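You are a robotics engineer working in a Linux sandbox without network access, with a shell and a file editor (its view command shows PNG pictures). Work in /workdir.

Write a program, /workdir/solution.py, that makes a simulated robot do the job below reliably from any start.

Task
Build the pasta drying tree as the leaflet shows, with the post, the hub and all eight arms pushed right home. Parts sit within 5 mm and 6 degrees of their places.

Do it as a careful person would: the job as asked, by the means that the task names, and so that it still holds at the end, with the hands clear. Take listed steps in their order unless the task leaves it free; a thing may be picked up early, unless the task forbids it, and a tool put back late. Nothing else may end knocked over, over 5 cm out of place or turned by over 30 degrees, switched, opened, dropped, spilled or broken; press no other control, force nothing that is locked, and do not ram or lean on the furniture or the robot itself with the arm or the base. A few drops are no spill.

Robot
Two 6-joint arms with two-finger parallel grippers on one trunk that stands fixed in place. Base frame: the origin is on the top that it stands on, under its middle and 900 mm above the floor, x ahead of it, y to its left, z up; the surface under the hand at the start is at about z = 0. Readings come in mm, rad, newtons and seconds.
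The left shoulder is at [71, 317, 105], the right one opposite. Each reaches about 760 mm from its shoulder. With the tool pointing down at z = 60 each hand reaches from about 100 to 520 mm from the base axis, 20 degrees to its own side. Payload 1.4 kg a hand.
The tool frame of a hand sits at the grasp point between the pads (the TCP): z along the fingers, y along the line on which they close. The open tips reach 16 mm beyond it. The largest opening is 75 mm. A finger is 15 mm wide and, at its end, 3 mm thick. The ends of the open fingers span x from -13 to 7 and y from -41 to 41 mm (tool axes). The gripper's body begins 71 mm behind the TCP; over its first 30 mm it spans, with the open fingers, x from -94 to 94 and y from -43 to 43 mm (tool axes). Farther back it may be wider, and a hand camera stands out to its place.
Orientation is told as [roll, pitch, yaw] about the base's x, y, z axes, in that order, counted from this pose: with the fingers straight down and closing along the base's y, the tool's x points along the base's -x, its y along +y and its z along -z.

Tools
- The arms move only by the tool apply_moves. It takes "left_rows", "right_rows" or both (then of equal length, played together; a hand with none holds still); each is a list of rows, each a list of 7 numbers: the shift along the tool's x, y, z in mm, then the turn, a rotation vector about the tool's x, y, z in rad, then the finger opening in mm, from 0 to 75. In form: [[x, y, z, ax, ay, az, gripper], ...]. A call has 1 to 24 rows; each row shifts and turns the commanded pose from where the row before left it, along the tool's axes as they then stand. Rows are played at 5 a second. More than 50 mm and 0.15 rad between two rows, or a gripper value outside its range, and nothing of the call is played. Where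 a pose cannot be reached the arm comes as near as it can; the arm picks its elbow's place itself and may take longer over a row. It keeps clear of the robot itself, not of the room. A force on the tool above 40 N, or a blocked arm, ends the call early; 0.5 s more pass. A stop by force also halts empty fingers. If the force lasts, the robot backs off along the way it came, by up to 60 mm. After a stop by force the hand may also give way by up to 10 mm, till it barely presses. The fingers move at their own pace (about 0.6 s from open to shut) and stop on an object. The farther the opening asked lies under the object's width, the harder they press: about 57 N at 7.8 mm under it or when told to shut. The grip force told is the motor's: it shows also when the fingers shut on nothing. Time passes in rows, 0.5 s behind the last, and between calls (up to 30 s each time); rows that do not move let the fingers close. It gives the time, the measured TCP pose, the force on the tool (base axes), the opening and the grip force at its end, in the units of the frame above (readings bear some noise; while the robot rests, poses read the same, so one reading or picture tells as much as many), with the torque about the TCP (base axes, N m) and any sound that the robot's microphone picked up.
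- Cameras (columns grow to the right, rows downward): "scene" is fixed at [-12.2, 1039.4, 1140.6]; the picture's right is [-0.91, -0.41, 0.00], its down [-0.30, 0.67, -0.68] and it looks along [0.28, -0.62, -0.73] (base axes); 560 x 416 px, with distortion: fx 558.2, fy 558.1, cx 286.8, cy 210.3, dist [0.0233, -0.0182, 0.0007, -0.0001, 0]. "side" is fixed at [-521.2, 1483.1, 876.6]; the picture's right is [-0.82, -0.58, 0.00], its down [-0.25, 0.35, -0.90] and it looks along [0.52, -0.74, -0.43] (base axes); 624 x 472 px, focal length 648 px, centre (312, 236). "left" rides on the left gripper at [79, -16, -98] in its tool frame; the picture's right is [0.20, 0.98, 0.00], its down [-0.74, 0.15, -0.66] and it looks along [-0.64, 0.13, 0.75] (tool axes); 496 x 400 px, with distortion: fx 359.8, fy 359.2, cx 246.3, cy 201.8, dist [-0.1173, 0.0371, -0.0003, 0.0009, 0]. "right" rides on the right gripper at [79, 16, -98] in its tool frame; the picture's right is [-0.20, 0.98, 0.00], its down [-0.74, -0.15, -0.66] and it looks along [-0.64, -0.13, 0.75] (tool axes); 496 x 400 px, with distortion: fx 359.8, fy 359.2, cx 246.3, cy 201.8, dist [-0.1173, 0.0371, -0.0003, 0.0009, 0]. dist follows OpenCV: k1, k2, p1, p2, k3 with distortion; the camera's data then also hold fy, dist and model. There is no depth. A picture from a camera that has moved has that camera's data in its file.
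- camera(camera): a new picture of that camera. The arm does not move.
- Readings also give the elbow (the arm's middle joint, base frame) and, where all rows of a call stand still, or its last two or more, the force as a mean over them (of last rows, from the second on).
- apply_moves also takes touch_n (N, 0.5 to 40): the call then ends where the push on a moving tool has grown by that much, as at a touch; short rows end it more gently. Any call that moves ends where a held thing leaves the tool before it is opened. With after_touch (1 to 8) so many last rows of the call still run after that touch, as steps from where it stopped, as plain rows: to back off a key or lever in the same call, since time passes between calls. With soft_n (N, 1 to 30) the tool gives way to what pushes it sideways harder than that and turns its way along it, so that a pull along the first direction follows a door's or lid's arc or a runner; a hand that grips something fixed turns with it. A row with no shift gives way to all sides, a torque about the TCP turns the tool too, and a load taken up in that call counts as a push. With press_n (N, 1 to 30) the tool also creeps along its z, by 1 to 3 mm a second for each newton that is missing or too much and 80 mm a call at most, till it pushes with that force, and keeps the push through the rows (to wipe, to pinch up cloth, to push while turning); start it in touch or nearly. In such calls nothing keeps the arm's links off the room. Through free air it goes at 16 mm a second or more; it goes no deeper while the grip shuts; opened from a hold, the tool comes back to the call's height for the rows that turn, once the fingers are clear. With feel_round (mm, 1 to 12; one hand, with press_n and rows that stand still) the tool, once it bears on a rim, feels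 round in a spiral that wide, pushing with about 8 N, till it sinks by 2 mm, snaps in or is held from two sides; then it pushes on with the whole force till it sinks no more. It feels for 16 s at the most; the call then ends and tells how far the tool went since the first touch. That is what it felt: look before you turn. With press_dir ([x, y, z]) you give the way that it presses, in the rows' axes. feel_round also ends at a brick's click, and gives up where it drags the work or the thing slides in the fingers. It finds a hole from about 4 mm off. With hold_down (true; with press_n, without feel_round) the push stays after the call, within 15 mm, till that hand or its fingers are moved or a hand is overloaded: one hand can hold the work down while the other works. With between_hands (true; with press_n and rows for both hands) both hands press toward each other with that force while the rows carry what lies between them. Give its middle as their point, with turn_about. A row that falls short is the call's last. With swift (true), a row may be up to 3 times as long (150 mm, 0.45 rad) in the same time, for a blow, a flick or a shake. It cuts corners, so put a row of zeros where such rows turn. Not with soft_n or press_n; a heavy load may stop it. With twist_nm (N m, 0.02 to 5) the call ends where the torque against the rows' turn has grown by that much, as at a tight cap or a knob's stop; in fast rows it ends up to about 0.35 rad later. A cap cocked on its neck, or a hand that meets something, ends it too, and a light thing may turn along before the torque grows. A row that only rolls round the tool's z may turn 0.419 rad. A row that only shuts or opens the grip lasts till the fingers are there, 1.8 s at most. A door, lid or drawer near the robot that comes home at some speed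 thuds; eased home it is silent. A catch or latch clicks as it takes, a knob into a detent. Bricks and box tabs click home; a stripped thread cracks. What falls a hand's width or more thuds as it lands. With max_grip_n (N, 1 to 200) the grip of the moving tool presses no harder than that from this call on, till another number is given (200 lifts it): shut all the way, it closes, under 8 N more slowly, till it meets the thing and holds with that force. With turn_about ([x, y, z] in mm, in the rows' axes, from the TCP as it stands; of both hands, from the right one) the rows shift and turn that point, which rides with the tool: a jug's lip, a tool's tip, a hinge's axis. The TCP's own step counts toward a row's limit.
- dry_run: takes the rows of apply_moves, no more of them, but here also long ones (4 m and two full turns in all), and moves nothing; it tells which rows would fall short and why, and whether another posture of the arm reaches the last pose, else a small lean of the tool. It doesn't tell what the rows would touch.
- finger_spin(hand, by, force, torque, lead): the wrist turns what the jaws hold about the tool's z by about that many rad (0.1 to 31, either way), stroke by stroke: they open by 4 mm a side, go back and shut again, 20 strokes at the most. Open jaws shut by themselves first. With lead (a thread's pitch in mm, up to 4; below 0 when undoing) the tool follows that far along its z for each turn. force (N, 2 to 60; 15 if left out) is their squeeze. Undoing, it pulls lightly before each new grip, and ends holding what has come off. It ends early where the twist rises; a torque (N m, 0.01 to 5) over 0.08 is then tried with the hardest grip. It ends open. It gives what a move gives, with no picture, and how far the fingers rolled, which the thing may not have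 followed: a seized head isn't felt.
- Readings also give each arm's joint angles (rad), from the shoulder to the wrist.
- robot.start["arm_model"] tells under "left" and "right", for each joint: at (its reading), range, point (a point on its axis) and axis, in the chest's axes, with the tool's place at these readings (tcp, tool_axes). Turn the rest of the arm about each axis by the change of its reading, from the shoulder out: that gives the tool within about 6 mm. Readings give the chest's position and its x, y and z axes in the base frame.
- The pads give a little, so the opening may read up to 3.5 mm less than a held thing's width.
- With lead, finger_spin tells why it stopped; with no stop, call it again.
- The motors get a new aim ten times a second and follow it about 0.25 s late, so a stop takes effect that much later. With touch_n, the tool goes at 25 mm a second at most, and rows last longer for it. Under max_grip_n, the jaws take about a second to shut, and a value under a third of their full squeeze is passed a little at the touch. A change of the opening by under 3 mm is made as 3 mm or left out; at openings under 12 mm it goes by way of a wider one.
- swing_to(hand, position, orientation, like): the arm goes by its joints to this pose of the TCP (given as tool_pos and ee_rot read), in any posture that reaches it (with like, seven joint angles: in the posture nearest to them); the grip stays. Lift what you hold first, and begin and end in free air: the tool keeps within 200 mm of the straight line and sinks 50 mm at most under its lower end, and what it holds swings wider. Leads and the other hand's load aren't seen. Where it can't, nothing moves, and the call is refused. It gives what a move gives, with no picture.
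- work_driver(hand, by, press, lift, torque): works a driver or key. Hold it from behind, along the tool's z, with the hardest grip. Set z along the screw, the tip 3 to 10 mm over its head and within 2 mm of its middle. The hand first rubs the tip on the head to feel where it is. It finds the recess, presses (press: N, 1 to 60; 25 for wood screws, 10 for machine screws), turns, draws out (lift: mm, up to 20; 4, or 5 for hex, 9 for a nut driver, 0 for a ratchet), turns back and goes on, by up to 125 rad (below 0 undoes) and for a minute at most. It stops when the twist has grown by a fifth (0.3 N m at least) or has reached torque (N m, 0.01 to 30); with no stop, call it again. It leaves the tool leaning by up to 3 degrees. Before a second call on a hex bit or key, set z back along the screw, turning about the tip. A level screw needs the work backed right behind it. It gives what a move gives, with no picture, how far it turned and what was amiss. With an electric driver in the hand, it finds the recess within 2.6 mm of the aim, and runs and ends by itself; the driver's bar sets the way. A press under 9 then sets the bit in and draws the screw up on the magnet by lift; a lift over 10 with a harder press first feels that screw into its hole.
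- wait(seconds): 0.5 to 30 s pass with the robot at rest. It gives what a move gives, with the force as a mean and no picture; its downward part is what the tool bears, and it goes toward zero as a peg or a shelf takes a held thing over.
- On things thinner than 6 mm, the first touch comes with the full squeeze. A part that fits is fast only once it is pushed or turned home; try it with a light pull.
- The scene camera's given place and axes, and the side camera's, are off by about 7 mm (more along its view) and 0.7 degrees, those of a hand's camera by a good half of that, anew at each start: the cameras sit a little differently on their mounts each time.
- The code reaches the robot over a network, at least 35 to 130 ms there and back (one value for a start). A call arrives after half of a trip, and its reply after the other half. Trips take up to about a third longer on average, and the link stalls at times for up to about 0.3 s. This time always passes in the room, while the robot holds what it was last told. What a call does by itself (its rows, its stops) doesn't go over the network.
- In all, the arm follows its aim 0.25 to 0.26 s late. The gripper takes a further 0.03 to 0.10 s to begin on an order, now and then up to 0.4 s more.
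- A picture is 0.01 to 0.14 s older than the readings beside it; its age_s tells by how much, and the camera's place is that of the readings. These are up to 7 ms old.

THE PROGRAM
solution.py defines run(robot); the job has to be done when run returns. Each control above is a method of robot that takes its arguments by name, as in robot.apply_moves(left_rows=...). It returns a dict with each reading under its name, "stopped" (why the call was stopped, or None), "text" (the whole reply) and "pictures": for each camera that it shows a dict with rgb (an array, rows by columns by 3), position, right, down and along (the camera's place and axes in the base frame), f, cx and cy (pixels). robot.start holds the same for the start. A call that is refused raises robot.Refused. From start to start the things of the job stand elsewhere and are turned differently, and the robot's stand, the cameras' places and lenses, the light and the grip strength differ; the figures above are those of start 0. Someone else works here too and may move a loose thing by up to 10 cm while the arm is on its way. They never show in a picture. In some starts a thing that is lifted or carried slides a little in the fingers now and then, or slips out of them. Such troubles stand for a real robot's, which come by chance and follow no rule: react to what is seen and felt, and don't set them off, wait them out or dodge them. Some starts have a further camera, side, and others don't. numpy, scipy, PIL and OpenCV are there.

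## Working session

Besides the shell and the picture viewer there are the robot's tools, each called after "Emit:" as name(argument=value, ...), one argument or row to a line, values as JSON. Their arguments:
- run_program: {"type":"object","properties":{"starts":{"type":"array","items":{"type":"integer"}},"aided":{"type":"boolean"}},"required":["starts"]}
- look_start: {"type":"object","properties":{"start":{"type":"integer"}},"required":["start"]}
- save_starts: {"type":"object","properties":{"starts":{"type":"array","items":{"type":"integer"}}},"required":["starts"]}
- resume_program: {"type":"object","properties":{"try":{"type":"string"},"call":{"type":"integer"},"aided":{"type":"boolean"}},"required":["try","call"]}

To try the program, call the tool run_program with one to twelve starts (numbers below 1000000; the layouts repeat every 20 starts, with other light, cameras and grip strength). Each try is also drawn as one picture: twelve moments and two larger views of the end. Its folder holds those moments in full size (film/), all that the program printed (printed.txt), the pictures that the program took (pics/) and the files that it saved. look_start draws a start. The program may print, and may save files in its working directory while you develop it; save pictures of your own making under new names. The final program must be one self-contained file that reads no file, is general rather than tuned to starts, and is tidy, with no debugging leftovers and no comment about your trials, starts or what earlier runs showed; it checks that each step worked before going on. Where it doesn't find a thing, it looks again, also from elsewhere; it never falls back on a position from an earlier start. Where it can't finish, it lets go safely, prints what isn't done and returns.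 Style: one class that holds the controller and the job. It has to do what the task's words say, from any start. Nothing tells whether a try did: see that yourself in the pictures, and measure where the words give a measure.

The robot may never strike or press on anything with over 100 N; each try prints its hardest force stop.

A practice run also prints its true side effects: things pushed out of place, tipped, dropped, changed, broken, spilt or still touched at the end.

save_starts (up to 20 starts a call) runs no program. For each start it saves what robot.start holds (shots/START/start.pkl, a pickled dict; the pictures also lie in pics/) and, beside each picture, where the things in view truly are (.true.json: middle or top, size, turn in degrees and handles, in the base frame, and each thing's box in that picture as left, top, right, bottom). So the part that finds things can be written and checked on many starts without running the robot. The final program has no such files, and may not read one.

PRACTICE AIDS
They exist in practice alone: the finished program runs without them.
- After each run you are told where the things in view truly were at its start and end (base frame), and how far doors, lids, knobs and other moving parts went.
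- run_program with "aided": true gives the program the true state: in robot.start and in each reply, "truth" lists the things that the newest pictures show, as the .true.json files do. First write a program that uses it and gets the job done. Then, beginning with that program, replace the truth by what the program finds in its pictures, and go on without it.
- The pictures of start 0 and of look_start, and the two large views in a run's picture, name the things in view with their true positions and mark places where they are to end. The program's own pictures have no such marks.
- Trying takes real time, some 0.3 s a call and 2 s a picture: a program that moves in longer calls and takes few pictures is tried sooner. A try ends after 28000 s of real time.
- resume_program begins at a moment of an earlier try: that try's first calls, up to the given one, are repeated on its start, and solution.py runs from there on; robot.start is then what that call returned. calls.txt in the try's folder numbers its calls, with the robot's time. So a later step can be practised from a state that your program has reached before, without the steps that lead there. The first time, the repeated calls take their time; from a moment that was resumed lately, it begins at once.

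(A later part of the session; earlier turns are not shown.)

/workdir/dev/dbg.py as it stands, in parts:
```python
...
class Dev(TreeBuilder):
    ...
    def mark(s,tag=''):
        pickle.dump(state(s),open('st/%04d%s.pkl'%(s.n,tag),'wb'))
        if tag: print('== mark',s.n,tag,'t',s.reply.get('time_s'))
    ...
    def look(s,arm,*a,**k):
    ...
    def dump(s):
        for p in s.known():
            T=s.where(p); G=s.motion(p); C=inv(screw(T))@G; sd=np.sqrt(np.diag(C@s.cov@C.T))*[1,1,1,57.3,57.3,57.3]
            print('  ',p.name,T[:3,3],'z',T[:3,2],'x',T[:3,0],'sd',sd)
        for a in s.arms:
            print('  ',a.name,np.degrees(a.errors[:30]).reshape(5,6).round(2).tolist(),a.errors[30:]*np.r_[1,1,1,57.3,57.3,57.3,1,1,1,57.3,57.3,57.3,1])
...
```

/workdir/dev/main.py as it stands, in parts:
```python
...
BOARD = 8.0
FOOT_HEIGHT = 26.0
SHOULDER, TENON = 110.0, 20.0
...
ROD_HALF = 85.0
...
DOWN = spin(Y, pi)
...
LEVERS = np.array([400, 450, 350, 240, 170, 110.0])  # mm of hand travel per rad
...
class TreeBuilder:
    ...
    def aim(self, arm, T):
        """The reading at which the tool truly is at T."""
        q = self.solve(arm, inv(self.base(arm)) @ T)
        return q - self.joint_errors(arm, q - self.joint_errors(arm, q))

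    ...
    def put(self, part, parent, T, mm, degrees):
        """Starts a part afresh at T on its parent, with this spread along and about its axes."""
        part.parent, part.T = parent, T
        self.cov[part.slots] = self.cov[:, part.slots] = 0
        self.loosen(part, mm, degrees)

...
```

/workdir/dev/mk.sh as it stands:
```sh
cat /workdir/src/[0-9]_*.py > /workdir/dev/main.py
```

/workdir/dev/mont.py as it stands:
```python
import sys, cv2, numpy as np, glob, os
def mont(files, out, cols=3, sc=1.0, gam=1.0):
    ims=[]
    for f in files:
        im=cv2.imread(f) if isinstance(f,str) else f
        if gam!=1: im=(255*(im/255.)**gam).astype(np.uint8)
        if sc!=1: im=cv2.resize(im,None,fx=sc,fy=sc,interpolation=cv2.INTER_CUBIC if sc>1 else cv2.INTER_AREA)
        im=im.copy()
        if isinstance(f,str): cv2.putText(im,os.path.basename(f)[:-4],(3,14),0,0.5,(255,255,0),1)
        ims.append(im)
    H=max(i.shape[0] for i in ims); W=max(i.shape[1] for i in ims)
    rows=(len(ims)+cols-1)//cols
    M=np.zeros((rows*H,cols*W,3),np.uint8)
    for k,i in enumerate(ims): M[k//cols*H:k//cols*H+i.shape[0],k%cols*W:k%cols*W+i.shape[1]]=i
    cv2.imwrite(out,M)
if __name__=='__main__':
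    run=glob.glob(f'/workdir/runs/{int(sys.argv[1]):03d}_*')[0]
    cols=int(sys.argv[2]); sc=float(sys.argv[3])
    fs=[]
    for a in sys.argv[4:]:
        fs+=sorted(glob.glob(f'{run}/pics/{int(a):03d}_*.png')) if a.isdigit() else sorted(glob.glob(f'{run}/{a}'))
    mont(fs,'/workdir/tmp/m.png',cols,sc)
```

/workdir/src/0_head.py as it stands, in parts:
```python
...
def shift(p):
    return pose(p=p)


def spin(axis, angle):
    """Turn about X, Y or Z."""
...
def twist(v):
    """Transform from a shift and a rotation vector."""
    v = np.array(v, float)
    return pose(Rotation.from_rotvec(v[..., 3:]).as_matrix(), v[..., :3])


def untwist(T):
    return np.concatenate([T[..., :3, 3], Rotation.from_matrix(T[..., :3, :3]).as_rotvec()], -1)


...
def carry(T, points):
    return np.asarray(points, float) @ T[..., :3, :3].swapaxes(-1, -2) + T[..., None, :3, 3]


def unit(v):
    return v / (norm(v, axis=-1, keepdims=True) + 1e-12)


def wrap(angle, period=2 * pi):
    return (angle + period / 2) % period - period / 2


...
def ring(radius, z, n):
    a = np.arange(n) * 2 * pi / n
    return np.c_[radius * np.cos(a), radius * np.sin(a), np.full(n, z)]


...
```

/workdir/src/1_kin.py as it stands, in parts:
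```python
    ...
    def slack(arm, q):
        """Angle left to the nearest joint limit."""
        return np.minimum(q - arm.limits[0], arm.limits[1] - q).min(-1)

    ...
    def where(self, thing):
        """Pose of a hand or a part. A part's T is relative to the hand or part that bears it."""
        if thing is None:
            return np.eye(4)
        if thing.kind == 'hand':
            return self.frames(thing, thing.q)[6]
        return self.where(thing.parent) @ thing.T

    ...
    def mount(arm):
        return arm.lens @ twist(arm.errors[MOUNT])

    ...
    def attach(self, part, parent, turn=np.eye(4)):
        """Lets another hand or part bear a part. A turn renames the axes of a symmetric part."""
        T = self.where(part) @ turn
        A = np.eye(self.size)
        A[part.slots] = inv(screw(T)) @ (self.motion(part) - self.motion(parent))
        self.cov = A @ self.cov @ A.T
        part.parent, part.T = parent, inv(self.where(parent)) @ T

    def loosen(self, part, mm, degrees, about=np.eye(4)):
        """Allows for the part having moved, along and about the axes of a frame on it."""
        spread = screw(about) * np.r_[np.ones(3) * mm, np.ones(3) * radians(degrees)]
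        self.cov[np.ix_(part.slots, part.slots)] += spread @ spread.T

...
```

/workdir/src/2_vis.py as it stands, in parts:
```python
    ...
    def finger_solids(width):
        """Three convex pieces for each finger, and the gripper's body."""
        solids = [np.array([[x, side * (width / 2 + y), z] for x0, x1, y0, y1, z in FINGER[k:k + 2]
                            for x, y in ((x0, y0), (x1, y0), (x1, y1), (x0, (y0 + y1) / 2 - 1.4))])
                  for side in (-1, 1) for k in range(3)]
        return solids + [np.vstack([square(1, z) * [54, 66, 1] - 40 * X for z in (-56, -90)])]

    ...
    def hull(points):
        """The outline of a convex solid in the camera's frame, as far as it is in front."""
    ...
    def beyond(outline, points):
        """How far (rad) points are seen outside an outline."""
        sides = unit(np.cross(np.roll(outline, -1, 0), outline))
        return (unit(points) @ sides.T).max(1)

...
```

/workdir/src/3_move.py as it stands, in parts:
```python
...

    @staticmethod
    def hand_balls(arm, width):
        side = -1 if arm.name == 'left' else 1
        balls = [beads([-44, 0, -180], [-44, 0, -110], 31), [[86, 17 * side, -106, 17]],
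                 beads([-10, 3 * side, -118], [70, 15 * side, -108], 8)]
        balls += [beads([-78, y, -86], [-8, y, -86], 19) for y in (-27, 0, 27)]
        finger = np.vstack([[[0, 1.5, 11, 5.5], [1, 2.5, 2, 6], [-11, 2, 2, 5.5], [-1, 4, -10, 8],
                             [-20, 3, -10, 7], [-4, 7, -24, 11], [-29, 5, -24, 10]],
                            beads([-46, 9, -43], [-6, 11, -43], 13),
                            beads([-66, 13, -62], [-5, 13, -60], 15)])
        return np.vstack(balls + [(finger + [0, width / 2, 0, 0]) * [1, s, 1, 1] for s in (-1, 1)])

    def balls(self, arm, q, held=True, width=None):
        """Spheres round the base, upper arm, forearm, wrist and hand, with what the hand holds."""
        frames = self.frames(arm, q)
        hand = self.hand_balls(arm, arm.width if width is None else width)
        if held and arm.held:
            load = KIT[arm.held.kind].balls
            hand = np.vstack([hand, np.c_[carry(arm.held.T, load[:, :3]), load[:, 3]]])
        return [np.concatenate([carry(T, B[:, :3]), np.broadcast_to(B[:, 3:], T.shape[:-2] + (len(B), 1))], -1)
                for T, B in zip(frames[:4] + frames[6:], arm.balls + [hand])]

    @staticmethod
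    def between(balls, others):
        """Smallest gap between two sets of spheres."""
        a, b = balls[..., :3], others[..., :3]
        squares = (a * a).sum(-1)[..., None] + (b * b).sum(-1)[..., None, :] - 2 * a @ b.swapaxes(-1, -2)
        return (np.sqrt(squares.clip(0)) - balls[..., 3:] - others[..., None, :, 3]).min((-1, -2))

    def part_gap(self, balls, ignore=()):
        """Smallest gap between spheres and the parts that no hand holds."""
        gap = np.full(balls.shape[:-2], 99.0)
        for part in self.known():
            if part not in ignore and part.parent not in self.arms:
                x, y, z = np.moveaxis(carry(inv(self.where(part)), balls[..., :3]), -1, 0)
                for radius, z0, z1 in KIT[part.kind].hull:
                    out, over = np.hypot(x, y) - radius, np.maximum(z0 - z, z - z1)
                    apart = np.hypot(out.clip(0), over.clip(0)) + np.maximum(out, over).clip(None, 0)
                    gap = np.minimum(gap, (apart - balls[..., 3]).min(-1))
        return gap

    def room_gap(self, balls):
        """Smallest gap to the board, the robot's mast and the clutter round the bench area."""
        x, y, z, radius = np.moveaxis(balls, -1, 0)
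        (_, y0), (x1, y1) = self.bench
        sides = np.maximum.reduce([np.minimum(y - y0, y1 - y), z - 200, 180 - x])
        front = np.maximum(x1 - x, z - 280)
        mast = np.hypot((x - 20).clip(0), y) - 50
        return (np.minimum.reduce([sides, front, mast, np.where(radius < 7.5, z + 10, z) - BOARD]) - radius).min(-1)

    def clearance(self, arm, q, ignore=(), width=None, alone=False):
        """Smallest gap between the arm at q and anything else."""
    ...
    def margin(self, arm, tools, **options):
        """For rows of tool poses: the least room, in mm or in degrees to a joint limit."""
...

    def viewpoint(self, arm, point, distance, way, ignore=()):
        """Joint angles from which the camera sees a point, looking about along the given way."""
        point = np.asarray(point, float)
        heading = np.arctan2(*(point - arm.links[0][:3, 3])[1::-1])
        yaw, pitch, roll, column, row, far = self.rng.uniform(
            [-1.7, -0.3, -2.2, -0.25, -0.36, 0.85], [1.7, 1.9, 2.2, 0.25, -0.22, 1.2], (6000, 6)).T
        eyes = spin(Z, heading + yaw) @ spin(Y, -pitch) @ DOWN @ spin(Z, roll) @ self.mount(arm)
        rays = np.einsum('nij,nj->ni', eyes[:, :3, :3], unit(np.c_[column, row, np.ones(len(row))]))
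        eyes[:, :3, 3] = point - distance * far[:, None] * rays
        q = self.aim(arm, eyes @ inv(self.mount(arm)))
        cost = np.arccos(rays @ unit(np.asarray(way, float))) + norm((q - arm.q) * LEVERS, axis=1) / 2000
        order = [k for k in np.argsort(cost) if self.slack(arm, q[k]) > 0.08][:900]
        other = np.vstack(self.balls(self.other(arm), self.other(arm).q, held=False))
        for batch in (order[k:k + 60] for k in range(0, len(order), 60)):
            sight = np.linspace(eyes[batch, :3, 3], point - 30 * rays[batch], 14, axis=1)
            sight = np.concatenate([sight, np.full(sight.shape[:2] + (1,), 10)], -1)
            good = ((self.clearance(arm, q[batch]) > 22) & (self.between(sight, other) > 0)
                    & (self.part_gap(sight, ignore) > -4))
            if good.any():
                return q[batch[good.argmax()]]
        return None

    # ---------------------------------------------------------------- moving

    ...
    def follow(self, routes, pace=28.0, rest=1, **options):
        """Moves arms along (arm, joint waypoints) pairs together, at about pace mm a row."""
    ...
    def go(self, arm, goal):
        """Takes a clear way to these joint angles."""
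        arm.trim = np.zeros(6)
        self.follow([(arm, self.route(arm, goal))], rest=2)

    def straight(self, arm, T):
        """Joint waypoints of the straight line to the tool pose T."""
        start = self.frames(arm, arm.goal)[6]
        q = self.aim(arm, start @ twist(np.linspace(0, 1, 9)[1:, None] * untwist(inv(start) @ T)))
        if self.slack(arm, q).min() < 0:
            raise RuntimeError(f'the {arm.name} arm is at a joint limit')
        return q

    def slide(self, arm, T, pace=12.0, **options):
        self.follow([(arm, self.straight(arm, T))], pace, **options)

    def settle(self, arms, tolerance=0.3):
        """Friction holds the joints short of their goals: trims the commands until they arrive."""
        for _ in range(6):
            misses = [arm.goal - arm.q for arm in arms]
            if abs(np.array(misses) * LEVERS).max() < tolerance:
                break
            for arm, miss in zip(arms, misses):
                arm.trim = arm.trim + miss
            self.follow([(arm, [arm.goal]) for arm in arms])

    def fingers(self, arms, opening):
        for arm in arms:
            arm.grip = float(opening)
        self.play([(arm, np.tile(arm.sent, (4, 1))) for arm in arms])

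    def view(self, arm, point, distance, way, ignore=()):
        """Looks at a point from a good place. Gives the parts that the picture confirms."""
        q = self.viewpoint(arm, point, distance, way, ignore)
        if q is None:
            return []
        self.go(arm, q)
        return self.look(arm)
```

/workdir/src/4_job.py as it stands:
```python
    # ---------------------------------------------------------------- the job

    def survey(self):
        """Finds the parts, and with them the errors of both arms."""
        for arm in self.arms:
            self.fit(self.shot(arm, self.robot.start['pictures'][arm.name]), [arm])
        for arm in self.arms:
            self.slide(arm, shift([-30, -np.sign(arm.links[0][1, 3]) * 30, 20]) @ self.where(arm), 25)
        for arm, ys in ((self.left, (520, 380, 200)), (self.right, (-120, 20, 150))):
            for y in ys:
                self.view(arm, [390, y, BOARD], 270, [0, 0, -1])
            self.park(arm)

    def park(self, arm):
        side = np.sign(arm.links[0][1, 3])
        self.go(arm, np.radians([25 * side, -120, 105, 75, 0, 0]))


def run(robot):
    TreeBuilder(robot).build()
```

```bash
cd /workdir && export OMP_NUM_THREADS=1 && python - <<'E'
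s=open('src/3_move.py').read()
a=s.index("    def settle("); b=s.index("    def fingers(")
s=s[:a]+'''    def servo(self, targets, gain=0.6, **options):
        """Short moves to (arm, tool pose) pairs. Friction leaves the joints off their goals, so
        a share of the last miss is added to the commands."""
        for arm, _ in targets:
            arm.trim = arm.trim + gain * (arm.goal - arm.q)
        self.follow([(arm, self.straight(arm, T)) for arm, T in targets], **{'pace': 4.0, **options})

'''+s[b:]
open('src/3_move.py','w').write(s)
s=open('src/4_job.py').read()
s=s.replace('''

def run(robot)''','''
    @staticmethod
    def grips(depths, alongs, pitches, leans=(0,)):
        """Tool poses on a bar that lies with its x up, pitched toward its -z."""
        lean, depth, along, pitch = np.reshape(np.meshgrid(leans, depths, alongs, pitches), (4, -1))
        return (spin(Z, radians(lean)) @ shift(np.c_[depth, 0 * depth, along])
                @ spin(Y, -pi / 2 - radians(pitch)))

    def plan(self, arm, part, turns, grips, seats, opening):
        """The roomiest grip and seat for a loose part, whose axes are renamed to suit."""
        picks = (self.where(part) @ turns)[:, None] @ grips
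        picks = shift(np.outer([0, 60], Z)) @ picks.reshape(-1, 1, 4, 4)
        first = self.margin(arm, picks, ignore=[part], width=opening, alone=True).reshape(len(turns), -1, 1)
        places = (seats[:, None] @ shift(np.outer([0, 45], Z))) @ grips[:, None, None]
        second = self.margin(arm, places.reshape(-1, 2, 4, 4), width=opening, alone=True).reshape(len(grips), -1)
        room = np.minimum(first + 15, second) + 0.1 * (first + second)
        turn, grip, seat = np.unravel_index(room.argmax(), room.shape)
        print('plan', turn, grip, seat, first[turn, grip], second[grip, seat])
        self.attach(part, None, turns[turn])
        return grips[grip], seat

    def upright(self, part):
        """Turns of a lying bar that bring its x up, with either end as its tip."""
        up = self.where(part)[2]
        roll = np.arctan2(up[1], up[0])
        roll -= wrap(roll, pi / 2) * (part is self.post)
        return spin(Z, roll) @ spin(X, np.array([0, pi]))

    def pick(self, arm, part, grip, opening):
        def above(height):
            return shift(height * Z) @ self.where(part) @ grip
        self.fingers([arm], opening)
        self.go(arm, self.aim(arm, above(70)))
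        self.look(arm)
        self.slide(arm, above(30))
        self.look(arm)
        self.slide(arm, above(4), 8)
        self.servo([(arm, above(0))])
        print('grasp miss', untwist(inv(above(0)) @ self.where(arm)))
        self.fingers([arm], 0)
        print('width', arm.width, self.reply[arm.name + '_finger_force'])
        slip = untwist(inv(self.where(arm)) @ above(0)) * [1, 0, 1, 0, 1, 0]
        self.put(part, arm, twist(slip) @ inv(grip), 0, 0)
        self.loosen(part, [2, 0.25, 2], [0.6, 2, 0.6], about=grip)
        arm.held = part
        self.slide(arm, shift(70 * Z) @ self.where(arm))
        self.look(arm)


def run(robot)''')
open('src/4_job.py','w').write(s)
E
sh dev/mk.sh
cat > solution.py <<'E'
import sys; sys.path.insert(0,'/workdir/dev')
from dbg import *
@guard
def run(robot,box):
    b=Dev(robot); box.append(b)
    b.survey(); b.mark('survey'); b.dump()
    arm,part=b.right,b.post
    b.view(b.left,b.where(b.foot)[:3,3]+[60,50,0],270,[0.3,0,-1]); b.park(b.left)
    seats=spin(Z,np.arange(4)*pi/2)@shift((FOOT_HEIGHT+SHOULDER)*Z)
    G,k=b.plan(arm,part,b.upright(part),spin(X,pi)@b.grips([6.5],[-20,0,20],[-10,0,10,20]),b.where(b.foot)@seats,55)
    b.pick(arm,part,G,55); b.mark('picked')
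    seat=seats[k]; b.seat=seat
    tool=lambda out: b.where(b.foot)@seat@shift(out*Z)@inv(part.T)
    b.go(arm,b.aim(arm,tool(60))); b.look(arm)
    b.slide(arm,tool(32))
    b.view(b.left,b.where(b.foot)[:3,3]+35*Z,200,[0,-1,-0.7],ignore=[b.foot]); b.mark('above')
    miss=lambda: untwist(inv(b.where(b.foot)@seat@shift(-130*Z))@b.where(part)@shift(-130*Z))*[1,1,1,57.3,57.3,57.3]
    for j in range(4):
        print(miss()); b.servo([(arm,tool(28))]); print(miss()); b.look(b.left); b.look(arm)
    print(miss()); b.mark('aligned'); b.dump()
E
```

```text
(no output)
```

Emit:
run_program(
  starts=[1],
  aided=true,
)

```text
start 1: the program ran to its end; ended at 60 s after 19 calls; force stops 0; side effects: none; picture: runs/010_start1/film.png
truly, at the start (base frame, mm): drying tree post middle [360.0, 20.0, 20.0], turned -90.0 degrees; drying tree hub middle [485.0, 276.0, 38.0], turned 10.0 degrees; drying arm middle [420.0, 394.0, 24.0], turned -90.0 degrees; drying arm middle [420.0, 438.0, 24.0], turned -90.0 degrees; drying arm middle [420.0, 482.0, 24.0], turned -90.0 degrees; drying arm middle [420.0, 526.0, 24.0], turned -90.0 degrees; drying arm middle [420.0, -56.0, 24.0], turned -90.0 degrees; drying arm middle [420.0, -100.0, 24.0], turned -90.0 degrees; drying arm middle [420.0, -144.0, 24.0], turned -90.0 degrees; drying arm middle [420.0, -188.0, 24.0], turned -90.0 degrees; green pastry board middle [365.0, 170.0, 12.0], turned -90.0 degrees; drying tree foot middle [325.0, 170.0, 21.0], turned -90.0 degrees; pasta dough piece middle [320.0, -410.0, 8.0], turned 100.0 degrees; drying tree leaflet middle [640.0, 250.0, 133.0], turned -90.0 degrees; salad spinner lid middle [658.0, -270.0, 143.0], turned to -0.0 degrees (shut 0.0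, open 100.0); spinner basket middle [660.0, -270.0, 57.0], turned to 0.0 degrees (shut 0.0, open 360.0)
truly, at the end (base frame, mm): drying tree post middle [360.0, 20.0, 20.0], turned -90.0 degrees; drying tree hub middle [485.0, 276.0, 38.0], turned 10.0 degrees; drying arm middle [420.0, 394.0, 24.0], turned -90.0 degrees; drying arm middle [420.0, 438.0, 24.0], turned -90.0 degrees; drying arm middle [420.0, 482.0, 24.0], turned -90.0 degrees; drying arm middle [420.0, 526.0, 24.0], turned -90.0 degrees; drying arm middle [420.0, -56.0, 24.0], turned -90.0 degrees; drying arm middle [420.0, -100.0, 24.0], turned -90.0 degrees; drying arm middle [420.0, -144.0, 24.0], turned -90.0 degrees; drying arm middle [420.0, -188.0, 24.0], turned -90.0 degrees; pasta dough piece middle [320.0, -410.0, 8.0], turned 100.0 degrees; drying tree foot middle [325.0, 170.0, 21.0], turned -90.0 degrees; green pastry board middle [365.0, 170.0, 12.0], turned -90.0 degrees; bean cup middle [289.0, 749.0, 35.0], turned 120.0 degrees; drying tree leaflet middle [640.0, 250.0, 133.0], turned -90.0 degrees; salad spinner lid middle [658.0, -270.0, 143.0], turned to -0.0 degrees (shut 0.0, open 100.0)
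truly, parts that move: salad spinner lid turns from 0 (shut) to 100 (open) degrees: -0 at the start, -0 to -0 on the way, -0 at the end; spinner basket turns from 0 (shut) to 360 (open) degrees: 0 at the start, 0 to 0 on the way, 0 at the end
 foot0:new hub2:new rod4:3.1 rod6:2.7  3.4s
look 12 r foot0:5.5 rod7:new rod8:new rod9:new  2.0s
look 14 r foot0:12.6 hub2:8.2 rod4:3.2 rod5:2.0 rod6:1.9 rod7:10.1  3.0s
== mark 16 survey t 47.3
   foot 0 [336.73 165.24   7.82] z [ 0. -0.  1.] x [ 1.   -0.01 -0.  ] sd [1.57 1.78 0.49 0.14 0.15 1.29]
   hub 2 [498.44 269.37   7.34] z [0.   0.01 1.  ] x [ 0.99  0.15 -0.  ] sd [1.37 1.38 1.18 0.36 0.41 0.66]
   rod 3 [436.75 521.4   23.29] z [ 1.   -0.02  0.  ] x [ 0.   -0.01 -1.  ] sd [1.79 1.92 2.65 0.55 0.53 1.91]
   rod 4 [434.81 388.46  24.41] z [ 1.   -0.01 -0.  ] x [-0.   -0.01 -1.  ] sd [1.31 1.61 1.8  0.51 0.4  1.93]
   rod 5 [436.03 476.74  24.05] z [ 1.   -0.02  0.  ] x [ 0.    0.01 -1.  ] sd [1.62 1.77 2.5  0.6  0.61 1.98]
   rod 6 [435.55 432.49  24.36] z [ 1.   -0.01 -0.01] x [-0.01  0.01 -1.  ] sd [1.44 1.65 2.07 0.53 0.43 1.95]
   rod 7 [428.63 -61.71  23.51] z [ 1.   -0.01 -0.01] x [-0.01  0.   -1.  ] sd [1.37 1.48 3.04 0.52 0.78 1.93]
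   rod 8 [ 427.93 -105.68   23.26] z [-1.    0.01 -0.  ] x [ 0. -0. -1.] sd [2.88 1.56 3.65 0.61 1.76 1.99]
   rod 9 [ 426.81 -149.68   21.71] z [-1.    0.01 -0.  ] x [ 0. -0. -1.] sd [3.04 1.53 3.95 0.53 1.83 2.  ]
   left [[-0.55, -0.24, -0.26, -3.64, -0.27, -0.18], [0.0, 0.02, 0.04, 0.42, 0.7, 0.3], [0.0, -0.0, -0.0, 0.08, 0.15, 0.05], [-0.05, -0.04, 0.02, -0.0, -0.01, -0.02], [-0.0, -0.0, 0.0, 0.0, -0.0, 0.0]] [-1.77  0.6   2.04 -0.27  0.06 -0.13  0.68 -2.29 -5.36  0.24  0.2   0.17 -0.04]
   right [[-1.02, 0.29, -0.4, 0.1, -0.02, -2.71], [0.0, 0.08, 0.03, 0.39, 0.75, 0.3], [0.0, 0.0, -0.01, 0.1, 0.15, 0.06], [-0.09, -0.02, -0.0, 0.0, -0.0, -0.02], [0.0, 0.0, -0.0, -0.0, -0.0, -0.0]] [ 4.28  0.54  2.47 -0.02 -0.   -0.24 -5.08  0.88 -9.28  0.05 -0.06  0.15  0.1 ]
look 18 l foot0:0.9 hub2:1.1 rod7:4.5 rod8:5.4  1.7s
Traceback (most recent call last):
  File "/workdir/dev/dbg.py", line 59, in run
    try: f(robot,box)
         ~^^^^^^^^^^^
  File "solution.py", line 10, in run
    G,k=b.plan(arm,part,b.upright(part),spin(X,pi)@b.grips([6.5],[-20,0,20],[-10,0,10,20]),b.where(b.foot)@seats,55)
                        ~~~~~~~~~^^^^^^
  File "/workdir/dev/main.py", line 955, in upright
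    up = self.where(part)[2]
         ~~~~~~~~~~^^^^^^
  File "/workdir/dev/main.py", line 283, in where
    return self.where(thing.parent) @ thing.T
           ~~~~~~~~~~~~~~~~~~~~~~~~~^~~~~~~~~
ValueError: matmul: Input operand 1 does not have enough dimensions (has 0, gufunc core with signature (n?,k),(k,m?)->(n?,m?) requires 1)
```

```bash
cd /workdir && grep look runs/010_start1/printed.txt; python dev/mont.py 10 3 0.65 'ov/*.jpg'
```

```text
look 4 l rod3:new  2.4s
look 6 l rod3:7.2 rod4:new rod5:new rod6:new  2.4s
look 8 l foot0:new hub2:new rod4:3.1 rod6:2.7  3.4s
look 12 r foot0:5.5 rod7:new rod8:new rod9:new  2.0s
look 14 r foot0:12.6 hub2:8.2 rod4:3.2 rod5:2.0 rod6:1.9 rod7:10.1  3.0s
look 18 l foot0:0.9 hub2:1.1 rod7:4.5 rod8:5.4  1.7s
```

View /workdir/tmp/m.png

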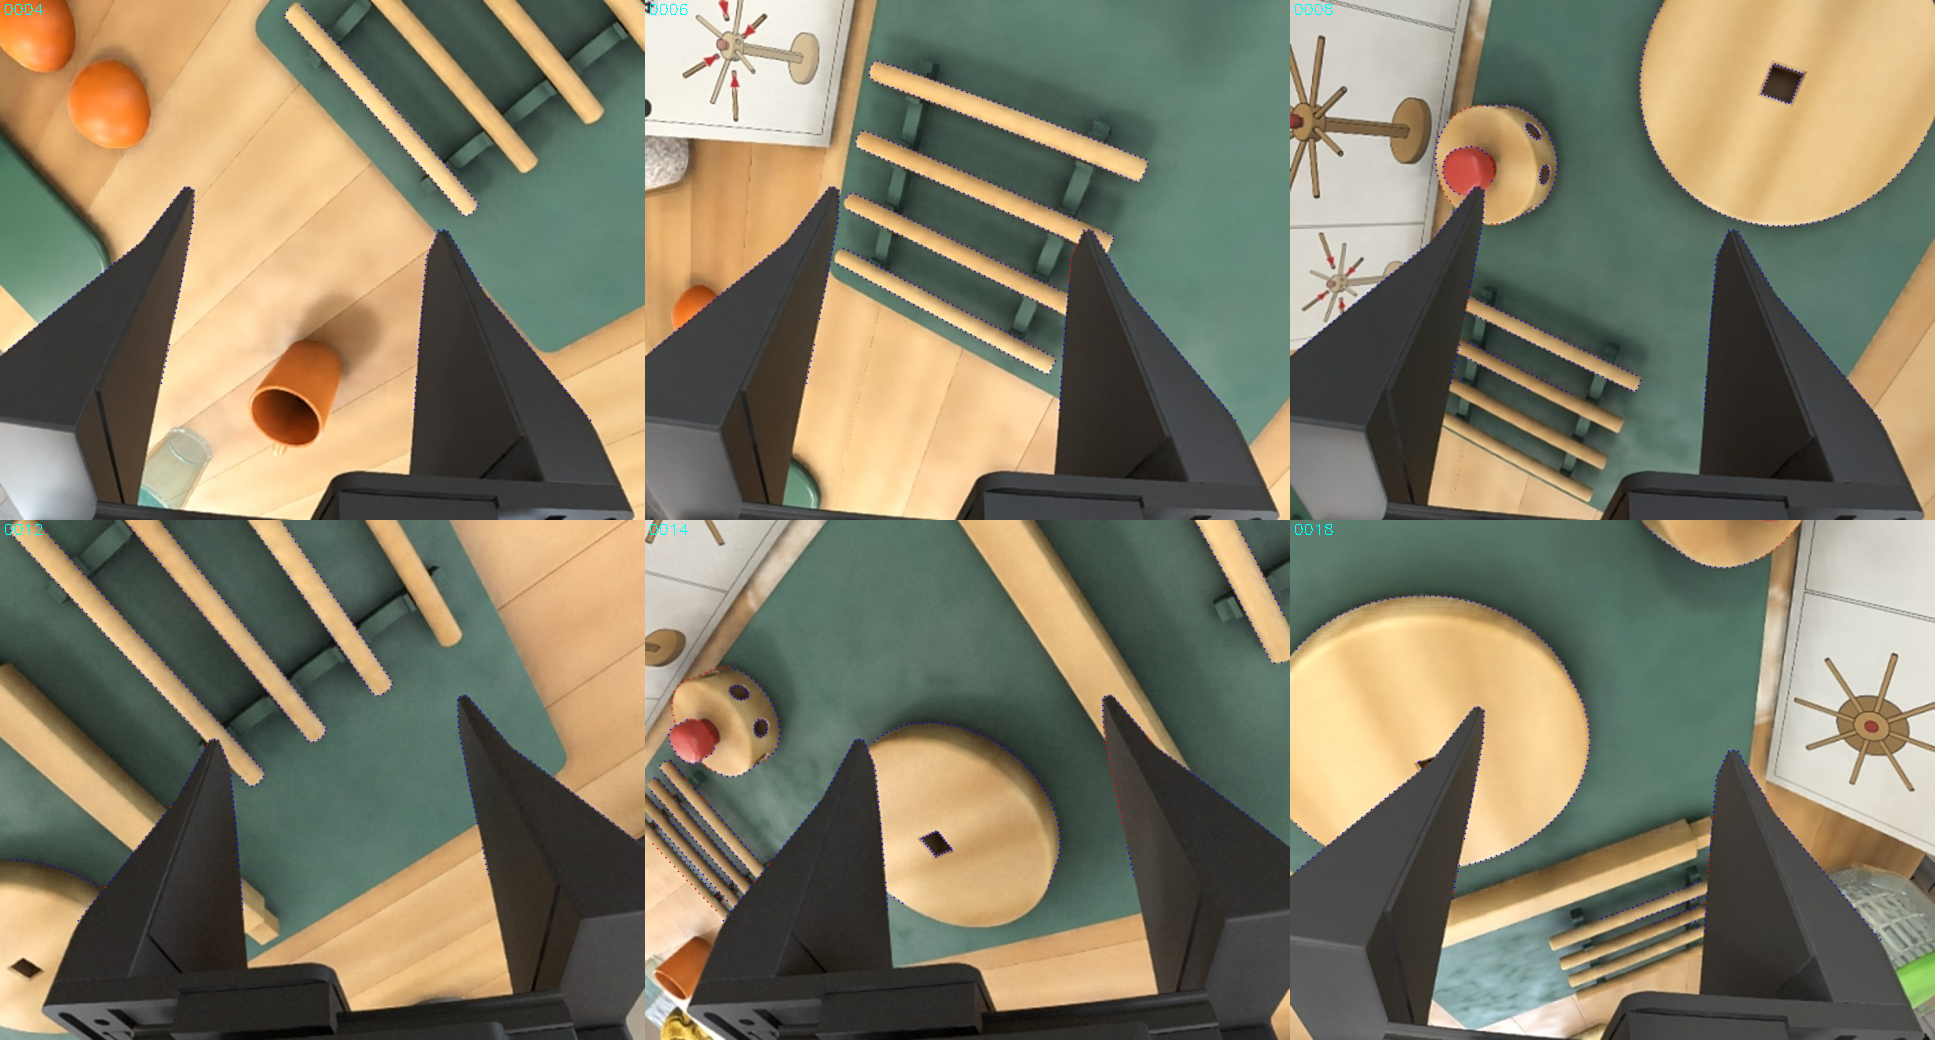

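```bash
cd /workdir && export OMP_NUM_THREADS=1 && python - <<'E'
s=open('src/3_move.py').read()
a=s.index("    def viewpoint("); b=s.index("    # ---------------------------------------------------------------- moving")
s=s[:a]+'''    def viewpoint(self, arm, points, distance, way, ignore=()):
        """Joint angles from which the camera sees these points, looking about along the given way."""
        point = np.mean(points, 0)
        heading = np.arctan2(*(point - arm.links[0][:3, 3])[1::-1])
        yaw, pitch, roll, column, row, far = self.rng.uniform(
            [-1.7, -0.3, -2.2, -0.2, -0.4, 0.85], [1.7, 1.9, 2.2, 0.2, -0.05, 1.2], (12000, 6)).T
        eyes = spin(Z, heading + yaw) @ spin(Y, -pitch) @ DOWN @ spin(Z, roll) @ self.mount(arm)
        rays = np.einsum('nij,nj->ni', eyes[:, :3, :3], unit(np.c_[column, row, np.ones(len(row))]))
        eyes[:, :3, 3] = point - distance * far[:, None] * rays
        q = self.aim(arm, eyes @ inv(self.mount(arm)))
        seen = carry(inv(eyes), points).reshape(-1, 3)
        hidden = (abs(seen[:, :2]) > seen[:, 2:] * [0.66, 0.52]).any(1)
        for solid in self.finger_solids(arm.width):
            outline = self.hull(carry(inv(self.mount(arm)), solid))
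            hidden |= self.beyond(outline, seen) < 0.03
        cost = (np.arccos(rays @ unit(np.asarray(way, float))) + norm((q - arm.q) * LEVERS, axis=1) / 2000
                + 2 * hidden.reshape(len(q), -1).mean(1))
        order = np.argsort(cost)
        order = order[self.slack(arm, q[order]) > 0.08][:900]
        other = np.vstack(self.balls(self.other(arm), self.other(arm).q, held=False))
        for batch in (order[k:k + 60] for k in range(0, len(order), 60)):
            sight = np.linspace(eyes[batch, :3, 3], point - 30 * rays[batch], 14, axis=1)
            sight = np.concatenate([sight, np.full(sight.shape[:2] + (1,), 10)], -1)
            good = ((self.clearance(arm, q[batch]) > 22) & (self.between(sight, other) > 0)
                    & (self.part_gap(sight, ignore) > -4))
            if good.any():
                return q[batch[good.argmax()]]
        return None

'''+s[b:]
s=s.replace('''    def view(self, arm, point, distance, way, ignore=()):
        """Looks at a point from a good place. Gives the parts that the picture confirms."""
        q = self.viewpoint(arm, point, distance, way, ignore)''','''    def view(self, arm, points, distance, way, ignore=()):
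        """Looks at some points from a good place. Gives the parts that the picture confirms."""
        q = self.viewpoint(arm, points, distance, way, ignore)''')
open('src/3_move.py','w').write(s)
s=open('src/4_job.py').read()
s=s.replace('''        for arm, ys in ((self.left, (520, 380, 200)), (self.right, (-120, 20, 150))):
            for y in ys:
                self.view(arm, [390, y, BOARD], 270, [0, 0, -1])
            self.park(arm)
''','''        for arm, ys in ((self.left, (540, 420, 300, 180)), (self.right, (-130, -10, 110, 230))):
            for y in ys:
                patch = [[x, y + aside, 20] for x in (220, 300, 380, 460, 520) for aside in (-55, 0, 55)]
                self.view(arm, patch, 310, -Z)
            self.park(arm)
''')
open('src/4_job.py','w').write(s)
s=open('solution.py').read()
s=s.replace("    b.view(b.left,b.where(b.foot)[:3,3]+[60,50,0],270,[0.3,0,-1]); b.park(b.left)\n","")
s=s.replace("b.view(b.left,b.where(b.foot)[:3,3]+35*Z,","b.view(b.left,carry(b.where(b.foot),np.vstack([ring(60,26,4),ring(12,26,4),ring(12,70,4)])),")
open('solution.py','w').write(s)
E
sh dev/mk.sh
```

```text
(no output)
```

Emit:
run_program(
  starts=[1],
  aided=true,
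)

```text
start 1: the program ran to its end; ended at 61 s after 25 calls; force stops 0; side effects: none; picture: runs/011_start1/film.png
truly, at the start (base frame, mm): drying tree post middle [360.0, 20.0, 20.0], turned -90.0 degrees; drying tree hub middle [485.0, 276.0, 38.0], turned 10.0 degrees; drying arm middle [420.0, 394.0, 24.0], turned -90.0 degrees; drying arm middle [420.0, 438.0, 24.0], turned -90.0 degrees; drying arm middle [420.0, 482.0, 24.0], turned -90.0 degrees; drying arm middle [420.0, 526.0, 24.0], turned -90.0 degrees; drying arm middle [420.0, -56.0, 24.0], turned -90.0 degrees; drying arm middle [420.0, -100.0, 24.0], turned -90.0 degrees; drying arm middle [420.0, -144.0, 24.0], turned -90.0 degrees; drying arm middle [420.0, -188.0, 24.0], turned -90.0 degrees; green pastry board middle [365.0, 170.0, 12.0], turned -90.0 degrees; drying tree foot middle [325.0, 170.0, 21.0], turned -90.0 degrees; pasta dough piece middle [320.0, -410.0, 8.0], turned 100.0 degrees; drying tree leaflet middle [640.0, 250.0, 133.0], turned -90.0 degrees; salad spinner lid middle [658.0, -270.0, 143.0], turned to -0.0 degrees (shut 0.0, open 100.0); spinner basket middle [660.0, -270.0, 57.0], turned to 0.0 degrees (shut 0.0, open 360.0)
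truly, at the end (base frame, mm): drying tree post middle [360.0, 20.0, 20.0], turned -90.0 degrees; drying tree hub middle [485.0, 276.0, 38.0], turned 10.0 degrees; drying arm middle [420.0, 394.0, 24.0], turned -90.0 degrees; drying arm middle [420.0, 438.0, 24.0], turned -90.0 degrees; drying arm middle [420.0, 482.0, 24.0], turned -90.0 degrees; drying arm middle [420.0, 526.0, 24.0], turned -90.0 degrees; drying arm middle [420.0, -56.0, 24.0], turned -90.0 degrees; drying arm middle [420.0, -100.0, 24.0], turned -90.0 degrees; drying arm middle [420.0, -144.0, 24.0], turned -90.0 degrees; drying arm middle [420.0, -188.0, 24.0], turned -90.0 degrees; drying tree foot middle [325.0, 170.0, 21.0], turned -90.0 degrees; green pastry board middle [365.0, 170.0, 12.0], turned -90.0 degrees; washed lettuce heart middle [688.0, -13.0, 16.0], turned 102.0 degrees; drying tree leaflet middle [640.0, 250.0, 133.0], turned -90.0 degrees; bean cup middle [289.0, 749.0, 35.0], turned 120.0 degrees; salad spinner lid middle [658.0, -270.0, 143.0], turned to -0.0 degrees (shut 0.0, open 100.0)
truly, parts that move: salad spinner lid turns from 0 (shut) to 100 (open) degrees: -0 at the start, -0 to -0 on the way, -0 at the end; spinner basket turns from 0 (shut) to 360 (open) degrees: 0 at the start, 0 to 0 on the way, 0 at the end; salad spinner crank turns from 0 (shut) to 360 (open) degrees: 0 at the start, 0 to 0 on the way, 0 at the end
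z [ 0. -0.  1.] x [ 1.  0. -0.] sd [1.08 1.31 0.48 0.14 0.14 0.92]
   post 1 [363.1    8.18  20.9 ] z [ 1.   -0.02  0.  ] x [ 0.   -0.01 -1.  ] sd [0.91 1.19 1.88 0.4  0.39 0.47]
   hub 2 [494.02 261.66   8.14] z [ 0. -0.  1.] x [ 0.99  0.14 -0.  ] sd [0.93 1.08 0.9  0.3  0.35 0.54]
   rod 3 [434.09 470.97  23.59] z [-1.    0.02  0.01] x [-0.01  0.03 -1.  ] sd [1.34 1.32 1.9  0.48 0.44 1.94]
   rod 4 [435.49 515.54  23.7 ] z [-1.    0.02  0.  ] x [-0. -0. -1.] sd [1.48 1.45 2.21 0.54 0.53 1.97]
   rod 5 [432.09 382.73  23.24] z [ 1.   -0.02 -0.  ] x [-0.  0. -1.] sd [1.08 1.22 1.38 0.43 0.32 1.96]
   rod 6 [433.15 426.77  23.69] z [ 1.   -0.02 -0.01] x [-0.01  0.   -1.  ] sd [1.17 1.25 1.62 0.44 0.36 1.94]
   rod 7 [421.44 -68.73  25.26] z [-1.    0.02  0.01] x [-0.01 -0.   -1.  ] sd [1.69 1.13 2.39 0.42 0.69 1.99]
   rod 8 [ 420.22 -112.66   25.75] z [-1.    0.02  0.01] x [-0.01  0.01 -1.  ] sd [1.77 1.2  2.66 0.46 0.77 1.97]
   rod 9 [ 419.67 -156.87   25.03] z [-1.    0.02  0.01] x [-0.01 -0.   -1.  ] sd [2.04 1.33 2.94 0.55 1.08 1.99]
   rod 10 [ 417.45 -200.32   26.48] z [-1.    0.02 -0.  ] x [ 0.    0.01 -1.  ] sd [4.19 2.29 4.58 0.97 1.88 1.98]
   left [[-1.41, -0.55, -0.59, -3.25, 0.22, -0.59], [0.0, 0.05, 0.02, 0.37, 0.59, 0.32], [0.0, -0.01, -0.01, 0.08, 0.11, 0.07], [-0.07, -0.04, -0.01, -0.0, -0.01, -0.01], [-0.0, 0.0, 0.0, -0.0, -0.01, 0.0]] [-5.17 -1.51 -0.04 -0.12  0.13 -0.28  0.41 -2.18 -5.3   0.31  0.3   0.16 -0.09]
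   right [[-1.28, -0.12, 0.14, 0.27, -0.14, -2.69], [0.0, 0.07, 0.04, 0.46, 0.76, 0.31], [0.0, -0.0, 0.0, 0.1, 0.15, 0.06], [-0.09, -0.04, 0.01, -0.0, -0.0, -0.01], [0.0, 0.0, -0.0, -0.0, -0.0, -0.0]] [-1.19 -1.42  3.85 -0.07 -0.14 -0.36 -5.1   0.89 -9.28  0.06 -0.06  0.15  0.02]
plan 1 0 3 [-2.74] 45.78699206396693
look 25 r foot0:1.2 post1:1.5 rod7:1.6 rod8:1.9  1.0s
Traceback (most recent call last):
  File "/workdir/dev/dbg.py", line 59, in run
    try: f(robot,box)
         ~^^^^^^^^^^^
  File "solution.py", line 10, in run
    b.pick(arm,part,G,55); b.mark('picked')
    ~~~~~~^^^^^^^^^^^^^^^
  File "/workdir/dev/main.py", line 974, in pick
    self.slide(arm, above(30))
    ~~~~~~~~~~^^^^^^^^^^^^^^^^
  File "/workdir/dev/main.py", line 901, in slide
    self.follow([(arm, self.straight(arm, T))], pace, **options)
                       ~~~~~~~~~~~~~^^^^^^^^
  File "/workdir/dev/main.py", line 897, in straight
    raise RuntimeError(f'the {arm.name} arm is at a joint limit')
RuntimeError: the right arm is at a joint limit
```

```bash
cd /workdir && export OMP_NUM_THREADS=1 && grep look runs/011_start1/printed.txt; ls runs/011_start1/st; cat > dev/off.py <<'E'
import sys; sys.path.insert(0,'/workdir/dev')
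from dbg import *
import glob
def load(run,tag):
    d=glob.glob('/workdir/runs/%03d_*'%run)[0] if isinstance(run,int) else '/workdir/runs/'+run
    os.chdir('/workdir/tmp')
    log=pickle.load(open(d+'/log.pkl','rb'))
    class R: start=log[0][2]; Refused=Exception
    f=sorted(glob.glob(d+'/st/*%s*.pkl'%tag))[-1]
    b=Dev(R,f); b.full=log; return b
E
python - <<'E'
import sys; sys.path.insert(0,'/workdir/dev')
from off import *
b=load(11,'survey'); arm,part=b.right,b.post
print(np.degrees(arm.limits))
grips=spin(X,pi)@b.grips([6.5],[0],[-10,0,10,20])
for t in b.upright(part):
    for G in grips:
        T=shift(np.outer([0,60],Z))@(b.where(part)@t@G); q=b.aim(arm,T)
        print(T[0,:3,3],T[0,:3,2],T[0,:3,0],np.degrees(q[0]),np.degrees(b.slack(arm,q)),b.clearance(arm,q,ignore=[part],width=55,alone=True))
E
```

```text
look 4 l rod3:new rod4:new  2.1s
look 6 l rod3:11.7 rod4:6.4 rod5:new rod6:new  2.3s
look 8 l foot0:new hub2:new rod3:16.9 rod4:15.8 rod5:19.0 rod6:17.9  3.6s
look 10 l foot0:0.5 hub2:0.6 rod5:2.1 rod6:2.3  1.7s
look 13 r rod7:new rod8:new rod9:new rod10:new  2.3s
look 15 r foot0:15.7 post1:new rod7:7.0 rod8:7.0 rod9:6.7  2.0s
look 17 r foot0:1.8 post1:1.8 hub2:4.2  1.0s
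look 19 r foot0:1.7 hub2:1.6 rod3:1.7 rod5:1.8 rod6:1.7  1.0s
look 25 r foot0:1.2 post1:1.5 rod7:1.6 rod8:1.9  1.0s
0003.pkl
0005.pkl
0007.pkl
0009.pkl
0012.pkl
0014.pkl
0016.pkl
0018.pkl
0021survey.pkl
0024.pkl
[[-148.   -178.03    8.    -74.25  -88.   -118.  ]
 [ 173.     27.97  161.28  101.75   88.    118.  ]]
[363.09   8.22  27.4 ] [-0.17 -0.   -0.99] [-0.98  0.02  0.17] [ 40.97 -32.31  29.27  99.68   6.68  42.85] [  2.07 -19.4 ] [-49.47 -46.79]
[363.09   8.22  27.4 ] [ 0.   -0.01 -1.  ] [-1.    0.02 -0.  ] [ 43.23 -43.14  46.76  85.15   0.08  45.52] [16.59  2.17] [-20.09 -20.11]
[363.09   8.22  27.4 ] [ 0.18 -0.01 -0.98] [-0.98  0.02 -0.18] [ 45.82 -51.35  59.92  73.1   -7.26  47.66] [28.65 15.51] [11.7  11.68]
[363.09   8.22  27.4 ] [ 0.34 -0.01 -0.94] [-0.94  0.02 -0.34] [ 48.71 -57.94  71.08  61.94 -15.04  49.19] [39.8  27.09] [13.41 43.67]
[363.09   8.22  27.4 ] [ 0.18 -0.01 -0.98] [ 0.98 -0.02  0.18] [  54.94  -62.48   81.43   64.06   -8.35 -123.2 ] [-5.2  -5.23] [12.91 24.18]
[363.09   8.22  27.4 ] [ 0.   -0.01 -1.  ] [ 1.   -0.02  0.  ] [  51.69  -57.99   71.9    74.97   -0.1  -126.02] [-8.02 -8.04] [4.45 4.45]
[363.09   8.22  27.4 ] [-0.17 -0.   -0.99] [ 0.98 -0.02 -0.17] [  48.59  -51.85   60.82   86.76    7.59 -129.54] [-11.55 -11.57] [-12.66 -12.66]
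[363.09   8.22  27.4 ] [-0.34  0.   -0.94] [ 0.94 -0.02 -0.34] [  45.71  -43.82   47.42   99.93   14.31 -133.74] [-15.75 -15.76] [-26.67 -26.67]
```

```bash
cd /workdir && export OMP_NUM_THREADS=1 && python - <<'E'
s=open('src/3_move.py').read()
s=s.replace('''        front = np.maximum(x1 - x, z - 280)
''','''        slope = np.minimum.reduce([0.85 * (x1 - x) + 0.52 * z, y - y0 - 110, y1 - 110 - y])
        front = np.maximum.reduce([x1 - x, z - 280, slope])
''').replace('''"""Smallest gap to the board, the robot's mast and the clutter round the bench area."""''','''"""Smallest gap to the board, the robot's mast, the leaflet that leans back at the far
        side of the bench area and the clutter round that area."""''')
open('src/3_move.py','w').write(s)
s=open('src/4_job.py').read()
s=s.replace('''            self.park(arm)

''','''            self.park(arm)
        ends = np.vstack([carry(self.where(rod), [ROD_HALF * Z, -ROD_HALF * Z]) for rod in self.rods])
        self.bench = np.array([ends.min(0)[:2] - 60, ends.max(0)[:2] + [30, 80]])

''',1)
open('src/4_job.py','w').write(s)
E
sh dev/mk.sh; python - <<'E'
import sys; sys.path.insert(0,'/workdir/dev')
from off import *
b=load(11,'survey'); arm,part=b.right,b.post
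b.bench=np.array([[0,-260],[550,600.]])
seats=b.where(b.foot)@spin(Z,np.arange(4)*pi/2)@shift((FOOT_HEIGHT+SHOULDER)*Z)
t=b.upright(part)[0]
for along in (-20,0,20):
  for G in spin(X,pi)@b.grips([6.5],[along],[-10,0,10,20]):
    T=shift(np.outer([0,60],Z))@(b.where(part)@t@G)
    print(along,T[0,:3,3],T[0,:3,2],b.margin(arm,T[None],ignore=[part],width=55,alone=True),b.margin(arm,(seats[:,None]@shift(np.outer([0,45],Z)))@G,width=55,alone=True))
E
```

```text
-20 [383.09   7.81  27.43] [-0.17 -0.   -0.99] [-18.9] [-79.99 -82.    14.67  45.79]
-20 [383.09   7.81  27.43] [ 0.   -0.01 -1.  ] [-4.17] [-97.03 -89.63  10.54  36.11]
-20 [383.09   7.81  27.43] [ 0.18 -0.01 -0.98] [12.79] [-86.79 -90.21  -5.03  13.44]
-20 [383.09   7.81  27.43] [ 0.34 -0.01 -0.94] [13.44] [-77.29 -82.79 -27.93  -7.92]
0 [363.09   8.22  27.4 ] [-0.17 -0.   -0.99] [-19.4] [-78.42 -80.52  14.66  29.52]
0 [363.09   8.22  27.4 ] [ 0.   -0.01 -1.  ] [2.17] [-98.65 -88.14  10.53  20.58]
0 [363.09   8.22  27.4 ] [ 0.18 -0.01 -0.98] [12.91] [-88.43 -91.74  -8.06   1.76]
0 [363.09   8.22  27.4 ] [ 0.34 -0.01 -0.94] [13.41] [-78.94 -84.33 -30.37 -11.6 ]
20 [343.1    8.62  27.36] [-0.17 -0.   -0.99] [-8.29] [-76.84 -79.02  14.65  11.84]
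20 [343.1    8.62  27.36] [ 0.   -0.01 -1.  ] [6.14] [-100.28  -86.63   10.52    9.12]
20 [343.1    8.62  27.36] [ 0.18 -0.01 -0.98] [12.87] [-90.07 -93.27 -10.91  -4.42]
20 [343.1    8.62  27.36] [ 0.34 -0.01 -0.94] [13.37] [-80.6  -85.87 -32.58 -15.07]
```

```bash
cd /workdir && sed -i 's/\[-20,0,20\],\[-10,0,10,20\]/[-35,-25,-15],[0,4,8,12,16]/' solution.py
```

```text
(no output)
```

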